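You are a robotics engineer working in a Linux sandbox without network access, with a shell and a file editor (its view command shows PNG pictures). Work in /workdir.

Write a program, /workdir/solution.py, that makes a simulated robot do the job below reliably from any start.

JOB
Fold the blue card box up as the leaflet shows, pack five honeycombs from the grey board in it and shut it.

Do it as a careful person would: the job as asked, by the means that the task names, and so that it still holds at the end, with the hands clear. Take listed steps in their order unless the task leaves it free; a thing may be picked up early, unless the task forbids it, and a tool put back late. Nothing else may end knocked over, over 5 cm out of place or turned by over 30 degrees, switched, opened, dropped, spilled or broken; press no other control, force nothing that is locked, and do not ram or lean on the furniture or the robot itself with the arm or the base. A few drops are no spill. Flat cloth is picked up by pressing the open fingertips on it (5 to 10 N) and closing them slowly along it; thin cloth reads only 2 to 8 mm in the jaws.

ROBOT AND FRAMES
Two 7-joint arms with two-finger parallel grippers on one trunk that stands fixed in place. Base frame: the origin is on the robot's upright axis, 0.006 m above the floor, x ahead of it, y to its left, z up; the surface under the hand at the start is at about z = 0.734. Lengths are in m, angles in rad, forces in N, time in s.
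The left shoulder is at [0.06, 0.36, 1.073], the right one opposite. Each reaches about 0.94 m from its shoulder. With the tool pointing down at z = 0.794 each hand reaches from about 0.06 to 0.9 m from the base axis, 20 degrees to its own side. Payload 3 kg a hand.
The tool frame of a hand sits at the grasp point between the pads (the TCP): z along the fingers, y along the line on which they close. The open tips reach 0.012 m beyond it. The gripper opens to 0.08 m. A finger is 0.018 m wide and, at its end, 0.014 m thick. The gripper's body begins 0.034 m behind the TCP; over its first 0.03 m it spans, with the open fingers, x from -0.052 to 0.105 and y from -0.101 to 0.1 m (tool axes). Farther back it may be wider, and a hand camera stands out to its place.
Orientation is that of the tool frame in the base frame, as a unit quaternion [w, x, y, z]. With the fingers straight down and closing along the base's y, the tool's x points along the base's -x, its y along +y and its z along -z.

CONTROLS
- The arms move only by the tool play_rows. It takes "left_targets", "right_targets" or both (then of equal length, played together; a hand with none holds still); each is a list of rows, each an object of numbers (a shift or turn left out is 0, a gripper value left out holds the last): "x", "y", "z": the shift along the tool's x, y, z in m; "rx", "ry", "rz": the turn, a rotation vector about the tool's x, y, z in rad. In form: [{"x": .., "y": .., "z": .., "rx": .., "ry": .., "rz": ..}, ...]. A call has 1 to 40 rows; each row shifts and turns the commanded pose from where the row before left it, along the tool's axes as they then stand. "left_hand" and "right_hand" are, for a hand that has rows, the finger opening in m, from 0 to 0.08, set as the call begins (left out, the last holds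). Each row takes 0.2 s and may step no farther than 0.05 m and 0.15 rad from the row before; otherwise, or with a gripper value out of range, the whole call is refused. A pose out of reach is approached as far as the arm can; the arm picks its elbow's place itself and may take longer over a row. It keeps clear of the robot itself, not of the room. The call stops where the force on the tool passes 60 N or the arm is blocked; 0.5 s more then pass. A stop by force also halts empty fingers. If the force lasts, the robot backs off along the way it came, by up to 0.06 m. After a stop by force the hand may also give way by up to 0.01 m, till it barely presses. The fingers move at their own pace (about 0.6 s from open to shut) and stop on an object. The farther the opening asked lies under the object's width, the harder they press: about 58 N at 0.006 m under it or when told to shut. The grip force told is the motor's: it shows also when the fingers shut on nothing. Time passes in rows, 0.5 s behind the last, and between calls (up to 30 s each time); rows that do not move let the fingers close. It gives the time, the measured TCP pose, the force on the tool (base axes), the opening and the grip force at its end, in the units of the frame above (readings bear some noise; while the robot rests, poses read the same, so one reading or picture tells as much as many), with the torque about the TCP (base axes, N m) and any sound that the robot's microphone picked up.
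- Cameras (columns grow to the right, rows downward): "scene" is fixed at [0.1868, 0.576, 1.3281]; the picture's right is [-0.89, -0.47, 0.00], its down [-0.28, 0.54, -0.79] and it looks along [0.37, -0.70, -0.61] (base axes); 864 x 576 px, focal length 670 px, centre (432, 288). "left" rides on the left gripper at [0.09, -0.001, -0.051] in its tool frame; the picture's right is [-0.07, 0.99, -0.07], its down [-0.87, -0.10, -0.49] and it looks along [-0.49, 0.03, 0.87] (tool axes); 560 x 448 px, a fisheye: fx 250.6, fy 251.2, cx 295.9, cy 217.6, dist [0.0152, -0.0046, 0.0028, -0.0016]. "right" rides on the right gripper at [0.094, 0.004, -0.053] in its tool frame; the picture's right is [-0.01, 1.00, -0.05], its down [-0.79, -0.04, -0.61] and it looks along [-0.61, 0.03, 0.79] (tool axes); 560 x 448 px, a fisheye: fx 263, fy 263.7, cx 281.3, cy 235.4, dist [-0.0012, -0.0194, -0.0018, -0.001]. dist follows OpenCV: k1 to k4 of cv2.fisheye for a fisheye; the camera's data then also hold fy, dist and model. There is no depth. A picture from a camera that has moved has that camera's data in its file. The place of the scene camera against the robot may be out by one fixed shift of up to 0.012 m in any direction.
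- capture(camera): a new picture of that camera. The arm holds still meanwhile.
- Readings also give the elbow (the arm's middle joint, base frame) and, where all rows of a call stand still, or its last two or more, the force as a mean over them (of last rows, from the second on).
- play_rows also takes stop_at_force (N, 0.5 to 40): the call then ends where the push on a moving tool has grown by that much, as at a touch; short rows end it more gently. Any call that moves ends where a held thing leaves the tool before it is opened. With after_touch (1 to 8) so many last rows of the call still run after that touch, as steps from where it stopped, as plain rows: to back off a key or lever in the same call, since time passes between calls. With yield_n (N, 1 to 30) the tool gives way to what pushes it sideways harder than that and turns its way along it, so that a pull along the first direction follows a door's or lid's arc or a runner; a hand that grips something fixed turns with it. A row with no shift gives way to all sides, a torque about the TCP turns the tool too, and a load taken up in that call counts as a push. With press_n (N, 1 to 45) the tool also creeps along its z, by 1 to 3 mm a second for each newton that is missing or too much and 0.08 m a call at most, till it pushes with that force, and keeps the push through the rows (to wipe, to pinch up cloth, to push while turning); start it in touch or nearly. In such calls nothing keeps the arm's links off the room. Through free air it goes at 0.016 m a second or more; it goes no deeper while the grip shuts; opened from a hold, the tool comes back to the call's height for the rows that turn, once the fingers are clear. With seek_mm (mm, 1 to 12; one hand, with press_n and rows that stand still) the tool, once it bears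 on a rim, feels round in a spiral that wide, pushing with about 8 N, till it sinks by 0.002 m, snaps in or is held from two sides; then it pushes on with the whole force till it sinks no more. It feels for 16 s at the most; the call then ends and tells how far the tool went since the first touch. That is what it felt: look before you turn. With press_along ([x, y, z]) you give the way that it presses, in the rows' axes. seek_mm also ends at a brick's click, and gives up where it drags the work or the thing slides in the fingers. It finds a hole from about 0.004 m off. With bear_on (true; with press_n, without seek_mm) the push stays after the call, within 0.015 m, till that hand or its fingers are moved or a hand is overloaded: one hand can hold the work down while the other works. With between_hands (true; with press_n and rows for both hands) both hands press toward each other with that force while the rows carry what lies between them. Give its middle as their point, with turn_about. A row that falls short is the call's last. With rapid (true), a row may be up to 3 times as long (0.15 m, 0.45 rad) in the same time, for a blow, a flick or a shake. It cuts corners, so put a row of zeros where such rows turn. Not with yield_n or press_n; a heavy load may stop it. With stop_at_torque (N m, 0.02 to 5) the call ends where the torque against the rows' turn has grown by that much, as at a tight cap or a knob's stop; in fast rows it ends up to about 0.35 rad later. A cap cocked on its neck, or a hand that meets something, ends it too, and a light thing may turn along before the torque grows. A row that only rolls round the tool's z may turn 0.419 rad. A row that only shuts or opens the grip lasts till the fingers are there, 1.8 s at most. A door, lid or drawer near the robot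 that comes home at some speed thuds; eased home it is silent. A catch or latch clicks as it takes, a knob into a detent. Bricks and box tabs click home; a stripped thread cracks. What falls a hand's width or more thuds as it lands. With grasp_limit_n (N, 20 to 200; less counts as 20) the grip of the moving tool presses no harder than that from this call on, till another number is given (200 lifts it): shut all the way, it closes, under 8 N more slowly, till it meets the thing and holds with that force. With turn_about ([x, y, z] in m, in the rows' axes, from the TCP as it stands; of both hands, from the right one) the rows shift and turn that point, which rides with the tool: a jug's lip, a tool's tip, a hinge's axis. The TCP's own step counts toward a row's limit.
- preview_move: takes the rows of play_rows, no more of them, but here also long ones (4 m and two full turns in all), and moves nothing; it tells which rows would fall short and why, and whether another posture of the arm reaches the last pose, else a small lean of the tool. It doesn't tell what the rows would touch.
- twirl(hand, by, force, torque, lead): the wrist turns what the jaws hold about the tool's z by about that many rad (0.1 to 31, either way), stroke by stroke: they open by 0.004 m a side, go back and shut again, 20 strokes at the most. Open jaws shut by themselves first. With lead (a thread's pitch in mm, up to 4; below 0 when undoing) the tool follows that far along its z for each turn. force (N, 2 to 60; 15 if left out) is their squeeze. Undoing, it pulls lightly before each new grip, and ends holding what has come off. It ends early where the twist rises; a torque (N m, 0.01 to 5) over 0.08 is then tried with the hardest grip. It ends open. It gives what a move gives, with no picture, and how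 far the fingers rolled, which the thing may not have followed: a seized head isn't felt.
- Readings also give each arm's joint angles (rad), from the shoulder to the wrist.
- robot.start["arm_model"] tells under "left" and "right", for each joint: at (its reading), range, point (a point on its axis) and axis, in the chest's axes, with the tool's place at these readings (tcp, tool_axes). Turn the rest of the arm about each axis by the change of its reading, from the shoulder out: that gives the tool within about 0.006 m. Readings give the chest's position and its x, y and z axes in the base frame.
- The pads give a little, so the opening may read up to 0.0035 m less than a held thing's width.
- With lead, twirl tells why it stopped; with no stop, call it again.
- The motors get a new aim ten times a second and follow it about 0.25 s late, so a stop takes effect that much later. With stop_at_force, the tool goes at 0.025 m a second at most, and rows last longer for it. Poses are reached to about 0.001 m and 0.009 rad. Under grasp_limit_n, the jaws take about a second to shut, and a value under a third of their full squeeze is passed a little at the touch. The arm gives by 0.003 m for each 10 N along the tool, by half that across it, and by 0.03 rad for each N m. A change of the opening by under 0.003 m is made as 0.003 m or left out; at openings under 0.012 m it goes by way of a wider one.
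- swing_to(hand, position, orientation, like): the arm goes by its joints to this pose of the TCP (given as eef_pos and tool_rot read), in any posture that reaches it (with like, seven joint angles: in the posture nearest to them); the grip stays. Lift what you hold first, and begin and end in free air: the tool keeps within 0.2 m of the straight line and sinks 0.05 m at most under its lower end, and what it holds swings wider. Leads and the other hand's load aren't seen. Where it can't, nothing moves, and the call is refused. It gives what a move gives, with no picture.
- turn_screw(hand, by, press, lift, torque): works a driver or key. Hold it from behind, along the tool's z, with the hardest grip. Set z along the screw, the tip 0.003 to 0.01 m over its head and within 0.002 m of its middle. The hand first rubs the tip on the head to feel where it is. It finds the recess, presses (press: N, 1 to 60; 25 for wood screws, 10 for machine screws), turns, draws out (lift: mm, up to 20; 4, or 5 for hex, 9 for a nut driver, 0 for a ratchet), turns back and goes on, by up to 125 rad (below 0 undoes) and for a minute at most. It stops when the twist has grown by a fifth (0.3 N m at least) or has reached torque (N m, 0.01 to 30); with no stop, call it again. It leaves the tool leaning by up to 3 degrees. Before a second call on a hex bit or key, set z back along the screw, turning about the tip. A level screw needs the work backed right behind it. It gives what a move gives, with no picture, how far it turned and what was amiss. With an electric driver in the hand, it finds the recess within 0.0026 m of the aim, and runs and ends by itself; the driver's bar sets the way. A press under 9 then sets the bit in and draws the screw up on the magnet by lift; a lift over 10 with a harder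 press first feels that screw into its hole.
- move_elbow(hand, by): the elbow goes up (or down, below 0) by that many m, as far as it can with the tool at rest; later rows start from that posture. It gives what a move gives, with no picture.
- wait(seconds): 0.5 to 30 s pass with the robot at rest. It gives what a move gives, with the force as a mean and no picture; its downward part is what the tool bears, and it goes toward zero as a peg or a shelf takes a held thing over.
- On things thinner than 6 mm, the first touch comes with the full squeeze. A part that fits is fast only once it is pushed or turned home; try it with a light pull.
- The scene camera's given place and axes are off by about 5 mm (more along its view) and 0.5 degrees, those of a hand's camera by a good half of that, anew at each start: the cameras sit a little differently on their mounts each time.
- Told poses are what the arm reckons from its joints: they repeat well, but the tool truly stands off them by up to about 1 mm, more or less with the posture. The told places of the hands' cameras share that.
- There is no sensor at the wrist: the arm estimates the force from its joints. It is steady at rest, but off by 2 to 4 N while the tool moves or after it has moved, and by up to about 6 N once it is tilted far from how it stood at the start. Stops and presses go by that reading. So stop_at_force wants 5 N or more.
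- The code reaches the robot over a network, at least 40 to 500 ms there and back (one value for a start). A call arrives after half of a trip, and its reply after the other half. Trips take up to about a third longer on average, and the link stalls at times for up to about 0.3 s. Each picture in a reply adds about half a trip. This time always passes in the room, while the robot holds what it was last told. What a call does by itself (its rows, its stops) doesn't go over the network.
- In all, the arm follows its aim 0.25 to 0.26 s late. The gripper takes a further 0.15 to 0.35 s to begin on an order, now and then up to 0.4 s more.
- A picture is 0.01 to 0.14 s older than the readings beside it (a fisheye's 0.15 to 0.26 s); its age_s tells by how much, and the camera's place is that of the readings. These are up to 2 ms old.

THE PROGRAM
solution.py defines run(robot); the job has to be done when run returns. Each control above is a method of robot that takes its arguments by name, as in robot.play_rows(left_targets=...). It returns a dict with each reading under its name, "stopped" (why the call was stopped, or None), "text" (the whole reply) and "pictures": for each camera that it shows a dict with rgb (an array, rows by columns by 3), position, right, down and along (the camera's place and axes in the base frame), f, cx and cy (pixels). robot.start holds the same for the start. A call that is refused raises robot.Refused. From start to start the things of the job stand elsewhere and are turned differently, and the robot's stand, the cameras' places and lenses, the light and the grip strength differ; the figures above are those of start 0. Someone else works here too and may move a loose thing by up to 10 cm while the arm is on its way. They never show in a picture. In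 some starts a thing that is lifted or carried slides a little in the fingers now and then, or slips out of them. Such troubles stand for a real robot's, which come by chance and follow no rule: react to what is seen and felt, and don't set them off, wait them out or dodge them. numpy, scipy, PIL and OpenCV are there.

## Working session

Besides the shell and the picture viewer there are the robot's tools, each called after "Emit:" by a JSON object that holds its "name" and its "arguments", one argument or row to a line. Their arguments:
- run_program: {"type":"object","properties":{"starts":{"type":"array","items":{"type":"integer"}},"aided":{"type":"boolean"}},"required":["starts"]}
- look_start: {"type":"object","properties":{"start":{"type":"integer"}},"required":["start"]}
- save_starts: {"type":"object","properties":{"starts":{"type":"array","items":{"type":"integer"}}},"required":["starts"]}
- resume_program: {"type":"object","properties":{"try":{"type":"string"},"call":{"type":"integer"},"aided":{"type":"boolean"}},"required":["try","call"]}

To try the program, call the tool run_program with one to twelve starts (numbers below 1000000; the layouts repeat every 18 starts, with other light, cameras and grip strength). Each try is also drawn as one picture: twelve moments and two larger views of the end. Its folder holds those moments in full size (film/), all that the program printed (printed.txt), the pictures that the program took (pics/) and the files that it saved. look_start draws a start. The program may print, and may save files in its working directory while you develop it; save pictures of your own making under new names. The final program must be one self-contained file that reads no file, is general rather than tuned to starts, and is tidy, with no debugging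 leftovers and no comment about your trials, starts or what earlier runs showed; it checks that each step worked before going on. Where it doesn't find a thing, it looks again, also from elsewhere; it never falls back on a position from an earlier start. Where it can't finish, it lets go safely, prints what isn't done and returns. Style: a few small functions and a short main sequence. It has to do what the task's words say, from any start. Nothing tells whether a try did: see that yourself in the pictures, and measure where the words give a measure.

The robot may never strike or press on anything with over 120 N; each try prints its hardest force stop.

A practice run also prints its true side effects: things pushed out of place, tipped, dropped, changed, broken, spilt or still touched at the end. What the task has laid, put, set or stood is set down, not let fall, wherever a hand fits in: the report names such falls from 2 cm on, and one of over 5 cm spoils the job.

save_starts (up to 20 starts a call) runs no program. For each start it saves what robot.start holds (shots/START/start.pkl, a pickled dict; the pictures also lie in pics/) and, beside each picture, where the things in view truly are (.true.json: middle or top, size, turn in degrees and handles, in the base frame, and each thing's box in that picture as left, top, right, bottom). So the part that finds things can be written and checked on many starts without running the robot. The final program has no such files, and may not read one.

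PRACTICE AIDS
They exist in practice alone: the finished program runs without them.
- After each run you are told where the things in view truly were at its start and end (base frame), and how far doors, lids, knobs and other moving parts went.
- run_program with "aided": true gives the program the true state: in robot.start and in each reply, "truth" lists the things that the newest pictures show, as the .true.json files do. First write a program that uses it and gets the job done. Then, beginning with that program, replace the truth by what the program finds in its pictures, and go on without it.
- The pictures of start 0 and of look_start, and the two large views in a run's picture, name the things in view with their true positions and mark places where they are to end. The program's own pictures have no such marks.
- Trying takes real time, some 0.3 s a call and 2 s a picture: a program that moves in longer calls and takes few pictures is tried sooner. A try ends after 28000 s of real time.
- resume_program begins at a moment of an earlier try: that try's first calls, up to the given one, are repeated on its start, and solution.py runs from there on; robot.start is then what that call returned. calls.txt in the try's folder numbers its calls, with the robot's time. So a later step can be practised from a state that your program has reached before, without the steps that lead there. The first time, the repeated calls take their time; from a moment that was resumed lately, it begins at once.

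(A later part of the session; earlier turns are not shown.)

```bash
cd /workdir && cat src/c_bot.py
```

```text
# ---------------------------------------------------------------- the robot

class Bot:
    """The robot and what it knows of the box. Its moves are given in the box frame."""

    def __init__(self, robot):
        self.robot, self.told = robot, robot.start
        self.mounts = {name: np.zeros(6) for name in ("scene", *HANDS)}
        self.tints = {name: [] for name in self.mounts}
        self.place, self.folds, self.table = np.zeros(4), {}, None
        self.aims, self.holds, self.pin, self.heard = {}, {}, None, ""
        self.settle(*HANDS)

    @property
    def frame(self):
        return level(*self.place)

    def local(self, poses):
        return np.linalg.inv(self.frame) @ poses

    def moved(self, frame):
        self.place = np.r_[frame[:3, 3], self.place[3] + np.degrees(between(self.frame, frame)[1][2])]

    def measured(self, hand):
        rotation = Rotation.from_quat(np.roll(self.told[f"{hand}_tool_rot"], -1))
        return pose(np.array(self.told[f"{hand}_eef_pos"]) * 1000, rotation.as_matrix())

    def tip(self, hand, point=TIP):
        return carry(self.local(self.measured(hand)), np.array(point))[0]

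    def width(self, hand):
        return self.told[f"{hand}_width"] * 1000

    def settle(self, *hands):
        self.aims.update({hand: self.measured(hand) for hand in hands})

    def play(self, paths, step, width=None, **options):
        """Lead hands through poses by step mm a row. Returns why they stopped short, if they did."""
        marks = list(zip(*([self.aims[hand], *self.frame @ np.reshape(path, (-1, 4, 4))]
                           for hand, path in paths.items())))
        rows = []
        for starts, ends in zip(marks, marks[1:]):
            count = 1 + int(max(max(np.linalg.norm(shift) / step, np.linalg.norm(spin) / 0.14)
                                for shift, spin in map(between, starts, ends)))
            rows += [[blend(a, b, (i + 1) / count) for a, b in zip(starts, ends)]
                     for i in range(count)]
        for first in range(0, len(rows), 40):
            orders = {f"{hand}_hand": float(width) / 1000 for hand in paths if width is not None}
            for hand, poses in zip(paths, zip(*rows[first:first + 40])):
                orders[f"{hand}_targets"] = [
                    dict(zip(("x", "y", "z", "rx", "ry", "rz"), np.r_[shift / 1000, spin].tolist()))
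                    for shift, spin in map(between, (self.aims[hand], *poses), poses)]
                self.aims[hand] = poses[-1]
            self.told = self.robot.play_rows(**orders, **options)
            self.heard += self.told.get("heard", "")
            trouble = self.told["stopped"] or next((k for k in self.told if "out of reach" in k), "")
            if trouble:
                self.settle(*paths)
                if "passed its limit" in trouble:
                    self.settle(*HANDS)
                    raise Stuck(trouble)
                slipped = re.search(r"row (\d+).*held thing left", trouble)
                if not slipped:
                    return trouble
                rest = self.local(np.swapaxes(rows[first + int(slipped[1]) - 1:], 0, 1))
                return self.play(dict(zip(paths, rest)), step, width, **options)

    def move(self, hand, path, step=30, width=None, **options):
        trouble = self.play({hand: path}, step, width, **options)
        if trouble:
            raise Stuck(trouble)

    def ease(self, hand, path, step=5, width=None, limit=35):
        """A slow move that gives up where it meets more than limit N."""
        self.move(hand, path, step, width, stop_at_force=limit)

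    def shifted(self, hand, by):
        return pose(by) @ self.local(self.aims[hand])

    def touch(self, hand, lowest=-8, force=6):
        """Go down till the fingertips bear on something, and return its height."""
        if not self.play({hand: self.shifted(hand, (lowest - self.tip(hand)[2]) * Z)}, 3,
                         stop_at_force=force):
            raise Stuck(f"the {hand} hand found nothing under it")
        return self.tip(hand)[2]

    def wait(self, seconds):
        self.told = self.robot.wait(seconds=seconds)

    def swing(self, hand, target):
        quaternion = np.roll(Rotation.from_matrix(target[:3, :3]).as_quat(), 1)
        self.told = self.robot.swing_to(hand=hand, position=(target[:3, 3] / 1000).tolist(),
                                        orientation=quaternion.tolist(), like=ELBOW_OUT)
        self.settle(hand)

    def press(self, hand, force, seconds):
        """Push down, slanting toward the shoulder since the arm gives outward. Returns the way back."""
        back = (SHOULDER[hand] - self.aims[hand][:3, 3]) * [1, 1, 0]
        way = self.aims[hand][:3, :3].T @ (0.29 * back / np.linalg.norm(back) - 0.96 * Z)
        self.move(hand, [self.shifted(hand, 0 * Z)] * 5 * seconds, press_n=force,
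                  bear_on=True, press_along=way.tolist())
        self.settle(hand)
        return pose(-way * force / 2.2)

    def relax(self, hand, back):
        self.move(hand, self.local(self.aims[hand] @ back), 6)
        self.settle(hand)

    def hold(self, pin):
        """Pin the card to the table."""
        hand, grip, force, width = pin
        self.move(hand, [pose(90 * Z) @ grip, pose(60 * Z) @ grip], width=width)
        if self.touch(hand) > 12:
            raise Stuck(f"the {hand} hand came down on a wall")
        self.holds[hand], self.pin = self.press(hand, force, 1), pin

    def release(self):
        self.pin, self.folds["floor"] = None, 0
        while self.holds:
            self.relax(*self.holds.popitem())
        self.rise()

    def let_go(self):
        """Set down what a hand carries, loosen the grips and get clear."""
        for hand in HANDS:
            grips = self.told[f"{hand}_gripper_force"] > 10 and 1 < self.width(hand) < 60
            if grips and hand not in self.holds:
                self.play({hand: self.shifted(hand, -self.tip(hand)[2] * Z)}, 3, stop_at_force=6)
                self.play({hand: [self.shifted(hand, Z)] * 4}, 3, self.width(hand) + 14)
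        self.release()

    def rise(self):
        """Lift the hands that hold nothing down clear of the box, and name them."""
        free = [hand for hand in (RIGHT, LEFT) if hand not in self.holds]
        for hand in free:
            if self.tip(hand)[2] < 110:
                self.play({hand: self.shifted(hand, (120 - self.tip(hand)[2]) * Z)}, 40)
        return free

    def withdraw(self, left=235):
        """Take the free hands out to their sides, from where they overlook the box."""
        x, y, z = np.clip(self.place[0], 480, 600), np.clip(self.place[1], -60, 260), self.place[2]
        free = self.rise()
        for hand in free:
            post = tool([x, y + (left if hand == LEFT else -175), z + 190], 180 + 70 * SIGN[hand])
            there = np.allclose(post, self.aims[hand], atol=9)
            if not there and self.play({hand: self.local(post)}, 40):
                self.swing(hand, post)
        return free

    def see(self, *cameras):
        return [View(name, self.robot.capture(camera=name)["pictures"][name], self.mounts, self.tints)
                for name in cameras]

    def overview(self):
        return self.see("scene", *self.withdraw())

    def look(self):
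        """Find the box anew, also where it has been moved, and return the views."""
        views = self.overview()
        middle, yaw = self.place[:3] + 65 * heading(self.place[3] + 90), self.place[3]
        rough = search(views, self.folds, middle, 120, yaw + np.arange(-20, 21, 5))
        places = [refine(views, self.folds, place) for place in (self.place, rough)]
        frames = np.array([level(*place) for place in places])
        edge = match(views, frames, self.folds, 6)
        area = [sum(view.covers(frame, self.folds) for view in views) for frame in frames]
        self.place = places[int(edge[1] > edge[0] + 200 and area[1] > area[0])]
        return views

    def unmoved(self, tolerance):
        """Whether the box is seen where it was; with a hand on it, too little shows for more."""
        known = self.place
        self.look()
        seen, self.place = self.place, known
        return np.linalg.norm((seen - known) * [1, 1, 0, 2]) < tolerance


def survey(bot):
    """Map the table and find the blank, with pictures from more places till it is found."""
    views = [View(*shot, bot.mounts, bot.tints) for shot in bot.told["pictures"].items()]
    for x, y in (480, 100), (600, 0), (450, 200):
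        for hand in HANDS:
            bot.swing(hand, tool([x, y - 290 * SIGN[hand], TABLE + 280], 180))
        views += bot.see("scene", *HANDS)
        rough = search(views[-3:], {}, Table(views[-3:], TABLE).middle, 60, range(-220, 140, 5))
        bot.place = refine(views[-3:], {}, rough, height=True)
        if match(views[-3:], bot.frame, {}, 12) > 1000:
            views += bot.look()
            bot.table = Table(views, bot.place[2])
            bot.place = refine(views[-6:], {}, bot.place, list(bot.mounts))
            return True
    raise Stuck("the flat box isn't in view")


def calibrate(bot):
    """Feel the table's height, and learn the cameras' mounts from views of the flat blank."""
    secure(bot, FOR_TRAY)
    views, heights = [], []
    for hand, s in SIGN.items():
        bot.move(hand, tool([20 * s, -20 * s, 25], 225 + 90 * s), width=0)
        heights.append(bot.touch(hand, -20) - 3)
        for camera, height in (-65, 130), (0, 200), (55, 130):
            bot.move(hand, tool([20 * s, 40 - 60 * s, height], 220 + (90 + camera) * s), 40, 80)
            views += bot.see(hand)
        bot.withdraw()
    bot.place[2] += np.mean(heights)
    views += bot.see(*bot.mounts)
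    bot.place = refine(views, {}, bot.place, list(bot.mounts))
    return match(views[-3:], bot.frame, {}, 4) > 600


# ---------------------------------------------------------------- sliding the box

NOTCHES = (88, -146.5, 315), (114, 139.5, 24), (82, 272, 45)  # u, v and the heading out


def best_place(bot, station, near):
    """Where the box has room and both arms can do a station's work; its own place if that will do."""
    places = np.array([bot.place, *product(range(420, 661, 10), range(-40, 321, 10),
                                           [bot.place[2]], station["yaws"])])
    frames, table = np.array([level(*place) for place in places]), bot.table
    fingers, palms = (carry(frames, np.insert(station[k], 2, 0, axis=1)) for k in ("fingers", "palms"))
    margins = [table.least(table.rim, fingers), table.least(table.room, fingers) - 10,
               table.least(table.headroom, palms) + 5,
               table.least(table.room, carry(frames, edges(station["folds"], 30)[0])) - 10]
    margins += [slack(hand, frames @ tool([u, v, 0], 0)) for hand, u, v in station["wrists"]]
    detour = np.linalg.norm((places - station["ideal"]) * [1, 1, 0, 8], axis=1)
    scores = np.minimum(np.min(margins, axis=0), 20) - 0.05 * detour
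    best = places[scores.argmax()]
    off = np.linalg.norm((best - bot.place) * [1, 1, 0, 4])
    return bot.place if off < (40 if scores[0] > scores.max() - 12 else near) else best


def best_route(bot, goal):
    """Frames on a way to the goal that is bowed so as to keep the card off other things."""
    shares, table = np.linspace(0, 1, 41)[:, None], bot.table
    bows = np.array(list(product(range(-120, 121, 20), range(-120, 121, 20), [0], [0])))
    straight = bot.place + shares * (goal - bot.place) * [1, 1, 0, 1]
    routes = np.array([[level(*place) for place in straight + np.sin(np.pi * shares) * bow]
                       for bow in bows])
    card = carry(routes, edges(bot.folds, 20)[0])
    wants = [2 * (30 - table.least(table.room, card)), -0.3 * table.least(table.rim, card)]
    wants += [-slack(hand, pose([0, 45 - 85 * s, 0]) @ routes @ tool(0 * Z, 0))
              for hand, s in SIGN.items()]
    return routes[np.argmin((np.maximum(wants, 0) ** 2).sum((0, 2)) + 0.1 * (bows ** 2).sum(1))]


def best_notches(bot, route):
    """A notch of the blank and its way out for each hand, and how far they can follow the route."""
    choices, table = [], bot.table
    for s, (one, other) in product((-1, 1), ((0, 1), (1, 0), (1, 1), (0, 2), (2, 0))):
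        notches, margins, worth = {}, [], 0.5 if 2 in (one, other) else 1
        for hand, side, (u, v, out) in (LEFT, -s, NOTCHES[one]), (RIGHT, s, NOTCHES[other]):
            notches[hand] = tool([side * u, v, 0.7], 90 - 90 * side), heading(out) * [side, 1, 1]
            path = route @ notches[hand][0]
            headroom = table.least(table.headroom, carry(path, BULGES))
            margins += [slack(hand, path) + 10, 4 * table.least(table.rim, path[:, None, :3, 3]),
                        100 + 200 * path[:, :3, 0] @ heading(180 + 100 * SIGN[hand]),
                        headroom - min(headroom[0] - 10, 0)]
            worth *= 1 if table.least(table.room, path[:1, :3, 3]) > 35 else 0.1
        across = route @ (notches[LEFT][0] - notches[RIGHT][0])[:, 3]
        margin = np.min(margins + [across[:, 1] - 130], axis=0)
        count = np.argmin(np.r_[margin > 0, False])
        if count > 1:
            choices.append((count * worth, margin[:count].min(), notches, route[:count]))
    if not choices:
        raise Stuck("the box lies out of reach")
    return max(choices, key=lambda choice: choice[:2])[2:]


def slide(bot, route):
    """Lead the flat blank along between fingertips that skim the table in two of its notches."""
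    notches, route = best_notches(bot, route)
    for hand, (grip, out) in notches.items():
        bot.move(hand, [pose(9 * out + z * Z) @ grip for z in (100, 55)], width=0)
    heights = [bot.touch(hand, -25) for hand in HANDS]
    if np.ptp(heights) < 2.5:
        grips = {hand: pose(z * Z) @ notches[hand][0] for hand, z in zip(HANDS, heights)}
        bot.play({hand: bot.local(route) @ grips[hand] for hand in HANDS}, 6, stop_at_force=25)
        bot.moved(bot.aims[RIGHT] @ np.linalg.inv(notches[RIGHT][0]))
    bot.play({hand: [bot.shifted(hand, 8 * out + z * Z) for z in (2, 30)]
              for hand, (_, out) in notches.items()}, 10)


def drag(bot, route):
    """Lead the box along by a side wall: the right one, unless the left is needed for reach."""
    grips = [tool([81.5 * SIGN[side], -40, 25], 270) for side in (RIGHT, LEFT)
             if bot.folds.get(f"{side} side", 0) > 60]
    grip = max(grips, key=lambda grip: min(*slack(RIGHT, route @ grip), 20))
    bot.move(RIGHT, [pose(z * Z) @ grip for z in (80, 35)], width=40)
    bot.ease(RIGHT, grip, limit=8)
    bot.move(RIGHT, [grip] * 5, width=0)
    if not 1 < bot.width(RIGHT) < 6:
        raise Stuck("the side wall isn't between the fingers")
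    bot.move(RIGHT, bot.local(route[::2]) @ grip, 12)
    bot.moved(route[-1])
    bot.move(RIGHT, [grip] * 5 + [pose(40 * Z) @ grip], width=22)


def secure(bot, station, hold=None):
    """See that the box lies at a station and, where a hold is given, is pinned down by it."""
    for attempt in range(12):
        if hold and hold is bot.pin and bot.unmoved(8 + attempt):
            return
        bot.release()
        bot.look()
        goal = best_place(bot, station, 12 + 2 * attempt)
        if goal is not bot.place:
            (drag if bot.folds.get("right side", 0) > 60 else slide)(bot, best_route(bot, goal))
        elif not hold:
            return
        else:
            bot.hold(hold)
            if hold is ON_LID or hold is ON_LID_ASIDE:  # these tip the tray up by the back wall's bend
                bot.folds["floor"] = bot.folds.get("back", 0)
    raise Stuck("the box can't be brought to a place to work at")
```

```bash
cd /workdir && cat src/d_fold.py
```

```text
# ---------------------------------------------------------------- folding

def feel_edge(bot, hand, edge, out, width=0):
    """Set a fingertip on the table against the card's edge; return the offset from its pose."""
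    outside = pose(9 * out) @ edge
    bot.move(hand, [pose(90 * Z) @ outside, pose(45 * Z) @ outside], width=width)
    bot.ease(hand, pose(8 * Z) @ outside, limit=8)
    offset = bot.touch(hand) * Z
    if offset[2] > 2.2:
        raise Stuck("the finger came down on the card, not beside it")
    for depth in range(2, 15, 3):
        bot.move(hand, pose(offset - depth * out) @ edge, 3)
        beyond = (bot.tip(hand, 0 * Z) - edge[:3, 3]) @ out
        if beyond + depth > 2:
            return offset + beyond * out
    return offset  # the edge is off the table already


def crease(bot, hand, name, root, angle, cameras, seconds=7):
    """Lift a panel by its edge and bend it to an angle; it springs back by about 40 %."""
    away, outline = PANELS[name][2:]
    out, root, first = heading(away), np.r_[root, 0.0], int(bot.folds.get(name, 0)) - 10
    depth = max((outline - root[:2]) @ out[:2])
    flank = np.array([0, 14 * np.sign(heading(cameras[0] + 90) @ out), 12])
    pusher = flank if cameras[0] == cameras[1] else np.array(HEEL)

    def arc(a, bite=4.5 if first < 10 else 7.5):
        share, radius = np.interp(a, [65, 105], [0, 1]), depth - np.interp(a, [50, 85], [bite, 9])
        return tool(root + radius * heading(a) @ [out, Z, Z], np.interp(share, [0, 1], cameras),
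                    np.interp(a, [10, 50], [0, 14]), away, flank + share * (pusher - flank))

    if first < 10:
        first, root = 0, root + feel_edge(bot, hand, arc(0, 0), out)
    else:
        bot.move(hand, [pose(20 * out + z * Z) @ arc(first) for z in (70, 35)], width=0)
        bot.ease(hand, pose(20 * out) @ arc(first), limit=8)
    bot.ease(hand, [arc(a) for a in range(angle, first - 1, -5)][::-1])
    bot.wait(seconds)
    bot.move(hand, [arc(a) for a in range(angle, 59, -15)] + [pose(15 * out + 50 * Z) @ arc(60)], 12)


def fold_side(bot, hand):
    s = SIGN[hand]
    crease(bot, hand, f"{hand} side", (81.5 * s, -45 * s), 150, (-90 * s, 90 - 90 * s))


def fold_ears(bot, hand):
    """Sweep the two ears at this hand's end of the box in with the pads of the open fingers."""
    end = -SIGN[hand]
    for s in -end, end:
        def push(u, v, z=11):
            return tool([s * (u - 38), end * v, z], 90 * end, 10, point=HEEL)

        bot.move(hand, [push(122, 105, 95), push(122, 105, 60)], width=76)
        bot.ease(hand, push(122, 105), limit=8)
        sweep = [push(*[84, 73.3] + 46 * heading(90 + a)[:2]) for a in range(-30, 91, 10)]
        bot.ease(hand, sweep + [push(38, 45)] * 15, limit=25)
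        bot.move(hand, [push(38, 100), push(38, 105, 70)], 15)


def fold_back_ears(bot):
    """These must end clear of the back wall's crease, so each is also squeezed toward its side."""
    fold_ears(bot, LEFT)
    for s in 1, -1:
        def astride(u, v, z=10):
            return tool([s * u, v, z], 90, 10, point=HEEL)

        bot.move(LEFT, [astride(78, 105, 70), astride(78, 105, 30)], width=42)
        bot.ease(LEFT, [astride(78, 105), astride(78, 42)], limit=20)
        bot.move(LEFT, [astride(74, 42)] * 35, 1, width=20)
        bot.play({LEFT: astride(74, 95)}, 8, 25)
        bot.move(LEFT, [astride(74, 95), astride(74, 100, 70)], 15)


def fold_front(bot):
    """Raise the front wall, crease its top onto the ears, and tuck the inner wall in behind them."""
    flank, pad = (0, -30.5, 12), (0, -16.5, 12)

    def hand(v, z, lean, point, tilt=10):
        return pose([24, v, z] + offset, turn([0, 1, 0], tilt) @ tool(Z, 0, lean, 270)[:3, :3], point)

    def lift(a, bite=0):
        v, z, _ = heading(a) * (np.interp(a, [0, 15, 65, 92], [91.5, 92, 91, 84]) - bite)
        share = np.interp(a, [5, 50], [0, 1])
        return hand(-76.5 - v, z, 20 * share, flank, 10 * share)

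    def roll(a):
        v, z, _ = heading(a) * np.interp(a, [0, 90], [43, 36])
        return hand(v - 73, z + 48, 20, flank)

    def astride(*widths):
        for width in widths:
            bot.move(RIGHT, [hand(-78, min(43, 60 - width / 2), 30, (0, width / 2, 12))] * 2, 5, width)

    offset = 0 * Z
    if "inner" in bot.folds:  # creased already, but sprung open
        bot.move(RIGHT, [hand(-125, z, 30, flank) for z in (130, 80)], width=33)
        bot.ease(RIGHT, [hand(v, 55.5, 30, flank) for v in (-125, -60)])
        astride(33)
    else:
        offset = feel_edge(bot, RIGHT, lift(0, -3.3), heading(270), 33)
        bot.move(RIGHT, [lift(0), lift(10), lift(5), lift(3, -9), lift(0, -9), lift(0)], 3)
        bot.ease(RIGHT, [lift(a) for a in range(5, 91, 5)] + [roll(a) for a in range(75, 29, -15)])
        astride(33, 26, 20, 14)
        bot.move(RIGHT, hand(-83, 49, 10, TIP), 3, 22)
        bot.relax(RIGHT, bot.press(RIGHT, 35, 7))
        if bot.tip(RIGHT)[2] < 12:
            raise Stuck("the front wall slipped off the finger")
        bot.folds.update(top=88, inner=92)
        astride(22, 33)
    tuck = (-54, 58, 25), (-50, 42, 20), (-49, 31, 10), (-48.5, 23, 0), (-48.5, 14, 0)
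    bot.ease(RIGHT, [hand(*mark, pad) for mark in tuck] + [hand(-49.5, 4, 0, pad, 0)], 2, limit=30)
    latch(bot, offset)


def latch(bot, offset):
    """Pinch the inner wall's foot over the slots, draw it down into them, and feel if it stays."""
    def pad(v, z):
        return tool([24, v, z] + offset, 0, point=(0, -10.5, 12))

    for width, v, z, rows in (27, -66, 5, 2), (20, -70, 6, 2), (0, -73.5, 8, 30):
        bot.move(RIGHT, [tool([24, v, z] + offset, 0)] * rows, width=width)
    for push in 0, 2, 4:
        for v, z, step in (-77 - push, 15, 1.5), (-77 - push, 4 - push, 0.6), (-63, 7, 2):
            bot.play({RIGHT: pad(v, z)}, step, 21)
        if bot.heard.count("click") > 1:
            break
    bot.move(RIGHT, [pad(-62, 12), pad(-62, 65)], 10)
    bot.move(RIGHT, [tool([24, -66, 65] + offset, 0)] * 4, width=0)
    bot.touch(RIGHT, 30, 25)
    bot.folds.update(TRAY)


def fold_wing(bot, side):
    crease(bot, LEFT, f"{side} wing", (77.2 * SIGN[side], 236), 155, (90, 90))


def tilt_flap(bot):
    """Lift the flap just so far that the lid can be taken by it."""
    crease(bot, LEFT, "flap", (0, 264.5), 65, (180, 180), 2)


def fold_flap(bot):
    crease(bot, LEFT, "flap", (0, 264.5), 155, (180, 90))


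def fold_back(bot, lean, last):
    """Draw the lid up by its flap, which bends the back wall's crease only; let go at angle last."""
    def arc(a, radius=189.5):
        v, z, _ = radius * heading(a)
        return tool([50, 76.5 + v, 1.5 + z], 180, lean + 0.3 * a, 270, (0, 0, 19 - lean / 3))

    over = pose([0, -0.8 * lean, 0]) @ arc(0, 188)
    bot.move(LEFT, [pose(90 * Z) @ over, pose(45 * Z) @ over], width=50 + lean)
    bot.ease(LEFT, over, limit=8)
    bot.move(LEFT, arc(0, 188), 4)
    bot.move(LEFT, [arc(0, 188)] * 5, width=0)
    if not 1 < bot.width(LEFT) < 6:
        raise Stuck("the flap isn't between the fingers")
    bot.move(LEFT, [arc(a) for a in range(2, 87, 4)], 8)
    bot.wait(6 if last else 0.5)
    bot.move(LEFT, [arc(a) for a in range(last, 86, 6)][::-1], 20)
    bot.move(LEFT, [arc(last)] * 4, width=50 + lean)
    bot.move(LEFT, [pose([0, 15 - last / 2, 45]) @ arc(last), tool([0, 200, 230], 180)], 15)
```

```bash
cd /workdir && cat src/e_pack.py src/f_main.py; cat exp70.py
```

```text
# ---------------------------------------------------------------- packing and shutting

SLOTS = np.array([(0, 6, 0), (-29, 42, 0), (29, 42, 0), (-29, -30, 0), (29, -30, 0)], float)


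def peer(bot, spot, height):
    """The honeycombs that the right hand's camera sees from straight above a spot."""
    posts = [tool(spot + height * Z, camera, -15, point=EYE) for camera in range(340, 180, -30)]
    bot.play({RIGHT: max(posts, key=lambda post: min(slack(RIGHT, bot.frame @ post), 25))}, 40)
    bot.settle(RIGHT)
    return [comb for comb in honeycombs(bot.see(RIGHT)[0], bot.frame, spot)
            if bot.table.least(bot.table.rim, carry(bot.frame, comb[0])) > 0]


def find_loose(bot):
    """Honeycombs outside the tray, sought over the board first and then farther round it."""
    board = carry(bot.local(np.eye(4)), bot.table.board)[0] * [1, 1, 0]
    for spot in board, board / 2, *(board + 110 * heading(a) for a in range(0, 360, 90)):
        loose = [comb for comb in peer(bot, spot + 36 * Z, 200) if max(abs(comb[0])) > 85]
        if loose:
            return loose
    raise Stuck("no honeycomb is in view")


def best_grasp(bot, comb, others):
    """The room beside the fingers, the camera's heading and the lean for the best pair of flats."""
    middle, flat, width = comb
    walls = edges(bot.folds)[0]
    things = [(point, 12) for point in walls[walls[:, 2] > 20]]
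    things += [(other, size * 0.55) for other, _, size in others if np.linalg.norm(other - middle) > 15]

    def worth(camera, lean):
        room = min(max(abs((point - middle) @ heading(camera + 90)) - width / 2 - 14,
                       abs((point - middle) @ heading(camera)) - 9) - size for point, size in things)
        reach = slack(RIGHT, bot.frame @ tool(middle + 40 * Z, camera, lean))
        return min(room, 15) + min(reach, 0) / 3 - abs(lean) / 10 - abs(camera - 250) / 100

    cameras = 150 + (flat - 60) % 60 + np.array([0, 60, 120])
    return max((worth(*choice), *choice) for choice in product(cameras, (0, -9, -18)))


def move_comb(bot, comb, others, slot):
    """Take a honeycomb by two flats and set it down in a slot, or back if that isn't free."""
    middle, _, width = comb
    room, camera, lean = best_grasp(bot, comb, others)
    bot.move(RIGHT, [tool(middle + z * Z, camera, lean) for z in (90, 58)],
             width=width + np.clip(room, 8, 14))
    foot = bot.touch(RIGHT)
    if foot > 27:
        raise Stuck("the fingers came down on something")
    grip = tool(middle + (foot + 5) * Z, camera, lean)
    bot.move(RIGHT, grip, 5)
    bot.move(RIGHT, [grip] * 7, width=0, grasp_limit_n=25)
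    for spot, facing, floor in (slot, 270, 3), (middle, camera, foot):
        bot.move(RIGHT, [bot.shifted(RIGHT, (62 - bot.tip(RIGHT)[2]) * Z),
                         tool(spot + 62 * Z, facing, lean)], 20)
        if bot.width(RIGHT) < 12:
            raise Stuck("no honeycomb is between the fingers")
        if bot.touch(RIGHT) < floor + 14:
            break
    for rise in 14, 50:  # it may cling, so the fingers open further once they clear its neighbours
        bot.move(RIGHT, [bot.shifted(RIGHT, z * Z) for z in [0.5] * 4 + [rise]], 15,
                 width=min(bot.width(RIGHT) + 12, 80))


def pack(bot):
    """Look at the tray and fill one more of its slots. Returns whether all five lay well already."""
    bot.release()
    bot.look()
    bot.withdraw(left=340)
    inside = [comb for comb in peer(bot, 21 * Z, 170) if max(abs(comb[0])) <= 85]
    if sum(max(abs(comb[0] - SLOTS[0])) < 48 for comb in inside) >= 5:
        return True
    astray = [comb for comb in inside if abs(SLOTS - comb[0]).max(1).min() >= 12]
    loose = astray or find_loose(bot)
    spot = max(loose, key=lambda comb: best_grasp(bot, comb, loose + inside))[0]
    taken = [middle for middle, _, _ in inside if middle is not spot]
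    slot = max(SLOTS, key=lambda slot: min([38] + [np.linalg.norm(middle - slot) for middle in taken]))
    near = peer(bot, spot + 36 * Z, 140) or loose
    comb = min(near, key=lambda comb: np.linalg.norm(comb[0] - spot))
    move_comb(bot, comb, near + loose + inside, slot)


def shut(bot):
    """The left palm rolls the lid over; a right finger backs the box, then tucks the flap in."""
    def back(v, z, lean=30):
        return tool([45, v, z], 180, lean, 90, (0, -14, 12))

    def front(v, z, lean=15):
        return tool([100, v, z], 270, lean, point=HEEL)

    creased = bot.folds.get("lid", 0) > 20
    roll = [(150, 30), (85, 30)] if creased else [(170, 80), (110, 85), (85, 70)]
    bot.move(LEFT, [back(340, 200, 5), back(340, 50, 12)], width=0)
    bot.ease(LEFT, back(340, 8, 12), limit=8)
    bot.move(RIGHT, [front(-92, 110), front(-92, 60, 26)], width=80, grasp_limit_n=200)
    bot.ease(RIGHT, [front(-92, 36, 26), front(-79, 36, 26)], limit=10)
    bot.ease(LEFT, [back(305, 8, 12), back(250, 30, 25), *(back(*mark) for mark in roll), back(79, 40),
                    back(79, 39, 21), back(79, 37, 12), back(79, 31, 0)], limit=15)
    bot.move(RIGHT, [front(-105, 36, 26), front(-100, 90)], 15)
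    bot.ease(RIGHT, [front(-78, 90), front(-70, 82), front(-60, 78)], limit=15)
    if bot.play({LEFT: [back(79, 31, -6), back(79, 31, -12)],
                 RIGHT: [front(-62.5, 63), front(-66, 55)]}, 3, stop_at_force=15):
        raise Stuck("the flap doesn't go in behind the front wall")
    bot.move(RIGHT, [front(-100, 60), front(-160, 100)], 15)
    bot.ease(LEFT, back(84, 31, -20), 2, limit=15)
    bot.touch(LEFT, 25)
    bot.wait(12)
    bot.move(LEFT, back(86, 40, -18), 3)
    bot.move(LEFT, [back(90, 48, -10), back(150, 120, 0)], 15)


# ---------------------------------------------------------------- the job

# Stations: where the arms work best, and the points of the box frame that their work needs.
FOR_TRAY = {"ideal": (540, 130, 0, -40), "yaws": range(-50, -29, 5), "folds": {},
            "fingers": [(-160, 45), (160, -45), (0, -190), (0, -225), (-82, -77), (125, -135)],
            "palms": [(-240, 45), (190, 125)],
            "wrists": [(LEFT, -185, 45), (LEFT, 70, 160), (RIGHT, 185, -45), (RIGHT, -70, -160),
                       (RIGHT, 35, -245)]}
FOR_LID = {"ideal": (535, 80, 0, -10), "yaws": range(-25, 6, 5), "folds": TRAY,
           "fingers": [(-148, 236), (148, 236), (0, 330), (-82, -77)],
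           "palms": [(-235, 236), (190, 236), (235, 236), (140, 340), (0, 450)],
           "wrists": [(LEFT, -165, 236), (LEFT, 165, 236), (LEFT, 0, 400), (RIGHT, -18, 88)]}

# Holds: which hand pins the card, how, with how many N and how wide open.
LEFT_ON_FLOOR = LEFT, tool([-34, 46, 3], 135, 11), 33, 34
RIGHT_ON_FLOOR = RIGHT, tool([34, -46, 3], 315, 11), 33, 34
LEFT_AT_BACK = LEFT, tool([-20, 50, 3], 115, 11), 33, 34
RIGHT_AT_FRONT = RIGHT, tool([20, -50, 3], 295, 11), 33, 34
ON_LID = RIGHT, tool([0, 153, 3], 270, 18, 255), 42, 26
ON_LID_ASIDE = RIGHT, tool([-16, 153, 3], 270, 18, 255), 42, 26
IN_TRAY = RIGHT, tool([-38, -42, 3], 270, 4), 30, 20

# Folds: station, hold, the move with its arguments, and the angles that it leaves.
FOLDS = [
    (FOR_TRAY, LEFT_ON_FLOOR, (fold_side, RIGHT), {"right side": 85}),
    (FOR_TRAY, RIGHT_ON_FLOOR, (fold_side, LEFT), {"left side": 85}),
    (FOR_TRAY, RIGHT_AT_FRONT, (fold_back_ears,), {"left back ear": 90, "right back ear": 90}),
    (FOR_TRAY, LEFT_AT_BACK, (fold_ears, RIGHT), {"left front ear": 76, "right front ear": 76}),
    (FOR_TRAY, LEFT_ON_FLOOR, (fold_front,), {"front": 90}),
    (FOR_LID, ON_LID, (tilt_flap,), {"flap": 35}),
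    (FOR_LID, IN_TRAY, (fold_back, -22, 0), {"back": 9, "flap": 30}),
    (FOR_LID, ON_LID, (fold_wing, LEFT), {"left wing": 90}),
    (FOR_LID, ON_LID_ASIDE, (fold_wing, RIGHT), {"right wing": 90}),
    (FOR_LID, ON_LID_ASIDE, (fold_flap,), {"flap": 92}),
    (FOR_LID, IN_TRAY, (fold_back, 0, 52), {"back": 38, "flap": 54})]
SHUT = FOR_LID, None, (shut,), {"back": 88, "lid": 92, "flap": 88, "left wing": 90, "right wing": 90}


def gauge(bot, angles):
    """Read creases' angles from the pictures; where they can't be seen, the given ones count."""
    def fit(folds):
        return (sum(view.covers(bot.frame, {**bot.folds, **folds}) for view in views)
                - 8 * sum(abs(folds[name] - angle) for name, angle in angles.items()))

    views = bot.see(*bot.rise()) + bot.overview()
    best = max(({name: angle * share for name, angle in angles.items()} for share in (1, 0.5)), key=fit)
    for name, angle in [*angles.items()] * 2:
        best = max(({**best, name: a} for a in range(angle % 3, max(angle, 60) + 1, 3)), key=fit)
    taken = all(best[name] > angle - 25 for name, angle in angles.items())
    bot.folds.update(angles if taken else best)
    return taken


def fold(bot, station, hold, action, angles):
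    """Make one fold and tell whether it took."""
    secure(bot, station, hold)
    try:
        action[0](bot, *action[1:])
    except Stuck:
        bot.let_go()
        gauge(bot, angles)
        raise
    return gauge(bot, angles)


def persist(bot, tries, step, *args):
    """Repeat a step till it tells that it has worked, letting go after each mishap."""
    for _ in range(tries):
        try:
            if step(bot, *args):
                return
        except (Stuck, bot.robot.Refused) as trouble:
            print("Mishap:", trouble)
            with suppress(Stuck):
                bot.let_go()
    raise Stuck(f"no success in {tries} tries")


def run(robot):
    bot = Bot(robot)
    steps = [("find the box", 1, survey), ("lay it ready", 3, calibrate),
             *(("fold the " + " and ".join(step[3]), 6, fold, *step) for step in FOLDS),
             ("pack the honeycombs", 15, pack), ("shut the box", 4, fold, *SHUT)]
    try:
        while steps:
            persist(bot, *steps[0][1:])
            del steps[0]
        print("The box is folded, packed and shut.")
    except (Stuck, robot.Refused) as trouble:
        print(f"Not done ({trouble}):", "; ".join(step[0] for step in steps))
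        with suppress(Stuck, robot.Refused):
            bot.let_go()
def run(robot):
    bot=Bot(robot);bot.place=np.array([436,176,740.5,-25.])
    def rep(tag):
        r=robot.capture(camera='right');M=np.linalg.inv(bot.measured(RIGHT))
        C=[(carry(M,np.array(t['centre'])*1000)[0],t) for t in r['truth'] if t['name']=='honeycomb'];p,t=min(C,key=lambda c:np.linalg.norm(c[0]))
        say(tag,'w %.1f'%bot.width(RIGHT),'tip',bot.tip(RIGHT),'F',bot.told['right_ft_force'],'comb',p,t['yaw'],t['tilt'],bot.told['stopped'] and bot.told['stopped'][:70])
    rep('start');w=bot.width(RIGHT)
    bot.move(RIGHT,[bot.shifted(RIGHT,.5*Z)]*4,width=w+12);rep('open')
    bot.move(RIGHT,bot.shifted(RIGHT,14*Z),15);rep('up')
    bot.move(RIGHT,[bot.shifted(RIGHT,.5*Z)]*4,width=w+24);rep('open')
    bot.wait(5);rep('wait')
    bot.move(RIGHT,bot.shifted(RIGHT,-14*Z),5);rep('down')
    for i in range(5):bot.move(RIGHT,bot.shifted(RIGHT,-Z),1);rep('down1')
    bot.move(RIGHT,bot.shifted(RIGHT,18*Z),15);rep('up')
```

```bash
cd /workdir && cat harness.py; echo ------; cat looks.py; echo ------; cat t49.py; echo -----; cat runs/070*/dev.txt; nproc
```

```text
# ---- dev harness
import sys,pickle,glob,time,traceback
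sys.path.insert(0,'/workdir');import kin
from lib import SH
np.set_printoptions(precision=1,suppress=True,linewidth=200)
OUT=[];TRACE=[];PICS=[]
def say(*a): OUT.append(' '.join(map(str,a)));open('dev.txt','w').write('\n'.join(OUT)+'\n')
class Spy:
    def __init__(s,robot):
        s.r=robot;s.start=robot.start;s.Refused=robot.Refused;s.n=0;s.T={};s.bot=None;s.low=(999,);s.last=robot.start;s.note(robot.start)
        s.arms={h:kin.Arm(pickle.load(open('/workdir/shots/11/start.pkl','rb')),h) for h in HANDS}
    def note(s,r):
        s.fresh={}
        for t in r.get('truth') or []:
            if t['name'].startswith('blue'):s.T[t['name'][14:]]=s.fresh[t['name'][14:]]=t
    def angles(s,T=None): return {SH[k]:round(t['now']) for k,t in (s.T if T is None else T).items() if 'now' in t}
    def err(s):
        if '' not in s.T:return ''
        t=s.T[''];return s.bot.local(pose(np.array(t['centre'])*1000-1.5*Z))[:3,3],round(float((t['yaw']-s.bot.place[3]+180)%360-180),1)
    def __getattr__(s,name):
        def call(**k):
            r=getattr(s.r,name)(**k);s.n+=1;s.note(r)
            st=[f'{f.name}:{f.lineno}' for f in traceback.extract_stack() if f.name not in('call','play','move','ease','run','fold','persist','<lambda>','wrap','<listcomp>') and 'solution' in f.filename]
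            if name=='capture':
                p=dict(r['pictures'][k['camera']]);p['rgb']=cv2.imencode('.png',p['rgb'])[1];PICS.append((s.n,k['camera'],p,s.bot.place.copy(),dict(s.bot.folds),dict(s.bot.mounts),dict(s.T),[t for t in r.get('truth') or [] if t['name']=='honeycomb']));return r
            s.last=r;c=kin.clearance(s.arms,{h:r[h+'_joint angles'] for h in HANDS});s.low=min(s.low,(*c,s.n))
            ex={k:v for k,v in r.items() if not any(w in k for w in('eef','tool_rot','ft_force','torque','width','gripper_force','joint','elbow','chest','text','truth','pictures','stopped','mean force','still press','so far')) and k!='t'}
            if r['stopped'] and 'as much as was asked' not in r['stopped']:ex['stopped']=r['stopped'][:130]
            if ex:say('  !',s.n,*st[-1:],str(ex)[:260])
            s.bot.told=r;R=s.bot.frame[:3,:3]
            TRACE.append(dict(n=s.n,t=r['t'],st=st,A=s.angles(s.fresh),err=s.err(),stop=bool(r['stopped']),hands=[h for h in HANDS if h+'_targets' in k],tip={h:s.bot.tip(h) for h in HANDS},F={h:R.T@r[h+'_ft_force'] for h in HANDS},W={h:r[h+'_width']*1000 for h in HANDS},dev={h:R.T@(s.bot.measured(h)-s.bot.aims[h])[:3,3] for h in HANDS},q={h:r[h+'_joint angles'] for h in HANDS},c=c,combs=[(s.bot.local(pose(np.array(t['centre'])*1000))[:3,3],t['yaw']-s.bot.place[3],t['tilt']) for t in r.get('truth') or [] if t['name']=='honeycomb']))
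            return r
        return call
def logged(name,fmt):
    f=globals()[name]
    def wrap(*a,**k):
        try:r=f(*a,**k)
        except Stuck as e:say('  X',name,a[0].robot.n,str(e)[:60],[f'{f.name}:{f.lineno}' for f in traceback.extract_tb(e.__traceback__) if f.name not in('wrap','fold','move','ease','play')]);raise
        m=fmt(r,*a)
        if m:say('  ',name,m)
        return r
    globals()[name]=wrap
for n in 'slide','drag':logged(n,lambda r,b,g:f'{b.robot.n} to {b.place.round()} err {b.robot.err()[0]} {b.robot.err()[1]}')
logged('gauge',lambda r,b,g:'' if max(abs(b.folds[k]-g[k]) for k in g)<10 else f'{r} {b.robot.n} {[b.folds[k] for k in g]}')
logged('secure',lambda r,b,*a:'' if np.abs(b.robot.err()[0][:2]).max()<2.2 else f'{b.robot.n} {b.robot.err()[0]} {b.robot.err()[1]}')
for n in 'fold','pack','calibrate':logged(n,lambda *a:'')
_un=Bot.unmoved
def unmoved(b,t):
    r=_un(b,t)
    if not r:say('  MOVED?',b.robot.n,*b.robot.err())
    return r
Bot.unmoved=unmoved
def print(*a):pass
STAGES=[('survey',survey),('slide',lambda b:0),('calib',lambda b:persist(b,3,calibrate))]+[(list(s[3])[0],lambda b,s=s:persist(b,4,fold,*s)) for s in FOLDS]+[('pack',lambda b:persist(b,15,pack)),('shut',lambda b:persist(b,4,fold,*SHUT))]
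def run(robot):
    spy=Spy(robot);bot=spy.bot=Bot(spy)
    if ':' in RUN:
        import t45
        d='/workdir/runs/'+RUN.replace(':','_start');V=[View(f.split('_')[-1][:-5],t45.pic(f),bot.mounts,bot.tints) for f in sorted(glob.glob(d+'/pics/*.json'))[:9]]
        pl=refine(V[3:6],{},search(V[3:6],{},Table(V[3:6],TABLE).middle,60,range(-220,140,5)),height=True)
        for c in 'scene','left','right':spy.note(robot.capture(camera=c))
        t=spy.T[''];bot.place=np.r_[np.array(t['centre'])*1000-1.5*Z,t['yaw']];pl[2]=bot.place[2];bot.table=Table(V,pl[2]);refine(V[3:],{},pl,list(bot.mounts))
        for i,f in enumerate(FOLDS[:FIRST-3]):bot.folds.update(f[3],**(TRAY if i==4 else {}))
    elif FIRST:
        S=[pickle.load(open(f,'rb')) for f in glob.glob(f'/workdir/runs/{RUN}*/state{FIRST}.pkl')];s=min(S,key=lambda s:min(abs(s['t']-robot.start['t']),5)*4+np.linalg.norm(s['p']-bot.aims[LEFT]))
        bot.place,bot.folds,bot.holds,spy.T,spy.n=s['place'],s['folds'],s['holds'],s['T'],s['n'];bot.mounts.update(s['mounts']);bot.tints=s.get('tints',bot.tints);bot.pin=next((h[1] for h in FOLDS if s.get('pin') and np.allclose(h[1][1],s['pin'][1])),None);bot.table=Table.__new__(Table);bot.table.__dict__=s['table']
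    try:
        for i,(name,f) in list(enumerate(STAGES))[FIRST:LAST+1]:
            old=spy.angles();spy.low=(999,)
            try:f(bot)
            finally:say(i,name,'call',spy.n,'t',round(spy.last['t']),'err',*spy.err(),' '.join(f'{k}={v}' for k,v in spy.angles().items() if abs(v-old.get(k,0))>1),'clr',*spy.low)
            pickle.dump(dict(t=spy.last['t'],p=bot.aims[LEFT],n=spy.n,place=bot.place,folds=bot.folds,holds=bot.holds,mounts=bot.mounts,tints=bot.tints,pin=bot.pin,T=spy.T,table=bot.table.__dict__),open(f'state{i+1}.pkl','wb'))
    except Exception as e:
        say('FAILED',repr(e)[:75],[f'{f.name}:{f.lineno}' for f in traceback.extract_tb(e.__traceback__)][1:]);print(OUT[-1][:30]);bot.see('scene',*HANDS)
    finally:pickle.dump(TRACE,open('trace.pkl','wb'));pickle.dump(PICS,open('pics.pkl','wb'))
------
import pv,numpy as np,pickle,prog as P,glob
TI={}
def groups(pat):
    G=[]
    for d in sorted(glob.glob(f'runs/{pat}_*')):
        run,st=d[5:8],int(d.split('start')[1]);L=pv.pics(run,st)
        TI[st]={c:[] for c in('scene','left','right')}
        for x in L[:12]:P.colours(x[2]['rgb'],TI[st][x[1]])
        for i,x in enumerate(L):
            if x[1]=='scene' and '' in x[6]:
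                g=[x]
                for y in L[i+1:i+3]:
                    if y[0]==g[-1][0]+1 and y[1]!='scene':g.append(y)
                    else:break
                t=g[-1][6][''];pl=x[3];true=np.r_[np.array(t['centre'][:2])*1000,pl[2],pl[3]+(t['yaw']-pl[3]+180)%360-180]
                if x[4]:G.append(dict(st=st,n=x[0],g=g,place=pl,folds=x[4],true=true,T=g[-1][6]))
    return G
def views(g):return [P.View(x[1],x[2],dict(x[5]),TI[g['st']]) for x in g['g']]
def err(p,t):return np.r_[P.turn(P.Z,-t[3])[:2]@(p-t)[:3],p[3]-t[3]]
def stage(f):return len(f)-('floor' in f),f.get('floor',0)>0,f.get('back',0)//30
------
import looks,pv,prog as P,numpy as np,glob,collections,types
rng=np.random.default_rng(0);G=looks.groups('064');R=collections.defaultdict(list)
for g in G[::2]:
    f=dict(g['folds'])
    if 'flap' in f:f.update(P.TRAY)
    T={pv.P and k:t for k,t in g['T'].items()};names={'left side':'left side','right side':'right side','front wall':'front','lid flap':'flap','left lid wing':'left wing','right lid wing':'right wing','back wall':'back','lid':'lid','left back ear':'left back ear','left front ear':'left front ear'}
    if any(abs(T[k]['now']-f.get(v,0))>22 for k,v in names.items() if k in T):continue
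    V=looks.views(g);a=rng.uniform(0,360);off=np.r_[rng.uniform(30,100)*P.heading(a),rng.uniform(-10,10)]
    for nm,vs in ('all',V),('hands',V[1:]):
        for kind,st in ('stay',g['true']+[2,-2,0,.5]),('moved',g['true']+off):
            b=P.Bot.__new__(P.Bot);b.folds=f;b.place=st;b.overview=lambda:vs;b.look();e=looks.err(b.place,g['true'])
            R[len(V),kind,nm].append(np.linalg.norm(e*[1,1,2]) if kind=='stay' or len(V)==3 else 99*(np.linalg.norm((b.place-st)*[1,1,0,2])<8))
for k,v in sorted(R.items()):print(k,len(v),np.percentile(v,[50,90,97,100]).round(1),sum(np.array(v)>8))
-----
start w 36.2 tip [0.8 3.5 7.7] F [-0.1, 0.5, 1.8] comb [-0.1  0.3  9.2] 156.0 0 stopped in row 21 (right hand): the force on the tool changed by as mu
open w 48.3 tip [0.7 3.6 7.6] F [-0.3, 0.5, 1.6] comb [0.2 5.6 8.1] 156.0 1 None
up w 48.3 tip [ 0.7  3.2 22. ] F [-0.1, 1.8, 0.6] comb [-0.2  5.5  8.5] 156.0 1 None
open w 60.2 tip [ 0.9  3.4 22.7] F [-0.2, 1.6, 0.6] comb [-0.7 11.5  8.2] 156.0 1 None
wait w 60.2 tip [ 0.9  3.4 22.7] F [-0.2, 1.6, 0.6] comb [-0.7 11.5  8.2] 156.0 1 None
down w 60.2 tip [0.5 3.7 8.2] F [0.3, 0.7, 2.3] comb [-0.  12.1  8.8] 156.0 1 None
down1 w 60.2 tip [0.6 3.8 7.6] F [0.5, 0.6, 3.1] comb [ 0.  12.2  8.1] 156.0 1 None
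down1 w 60.2 tip [0.6 3.8 7.6] F [0.4, 0.3, 4.9] comb [ 0.  12.2  8.2] 156.0 1 None
down1 w 60.2 tip [0.2 3.6 5.3] F [0.1, 0.3, 2.2] comb [-0.1 11.8  5.9] 156.0 0 None
down1 w 60.2 tip [0.4 4.1 4.5] F [0.3, 0.4, 2.4] comb [ 0.3 12.   5. ] 156.0 0 None
down1 w 60.2 tip [0.5 3.9 3.5] F [0.2, 0.5, 2.5] comb [ 0.2 12.   4. ] 156.0 0 None
up w 60.2 tip [-0.1  3.3 21.4] F [1.3, 2.1, 0.0] comb [-0.4 11.4 21.9] 156.0 0 None
2
```

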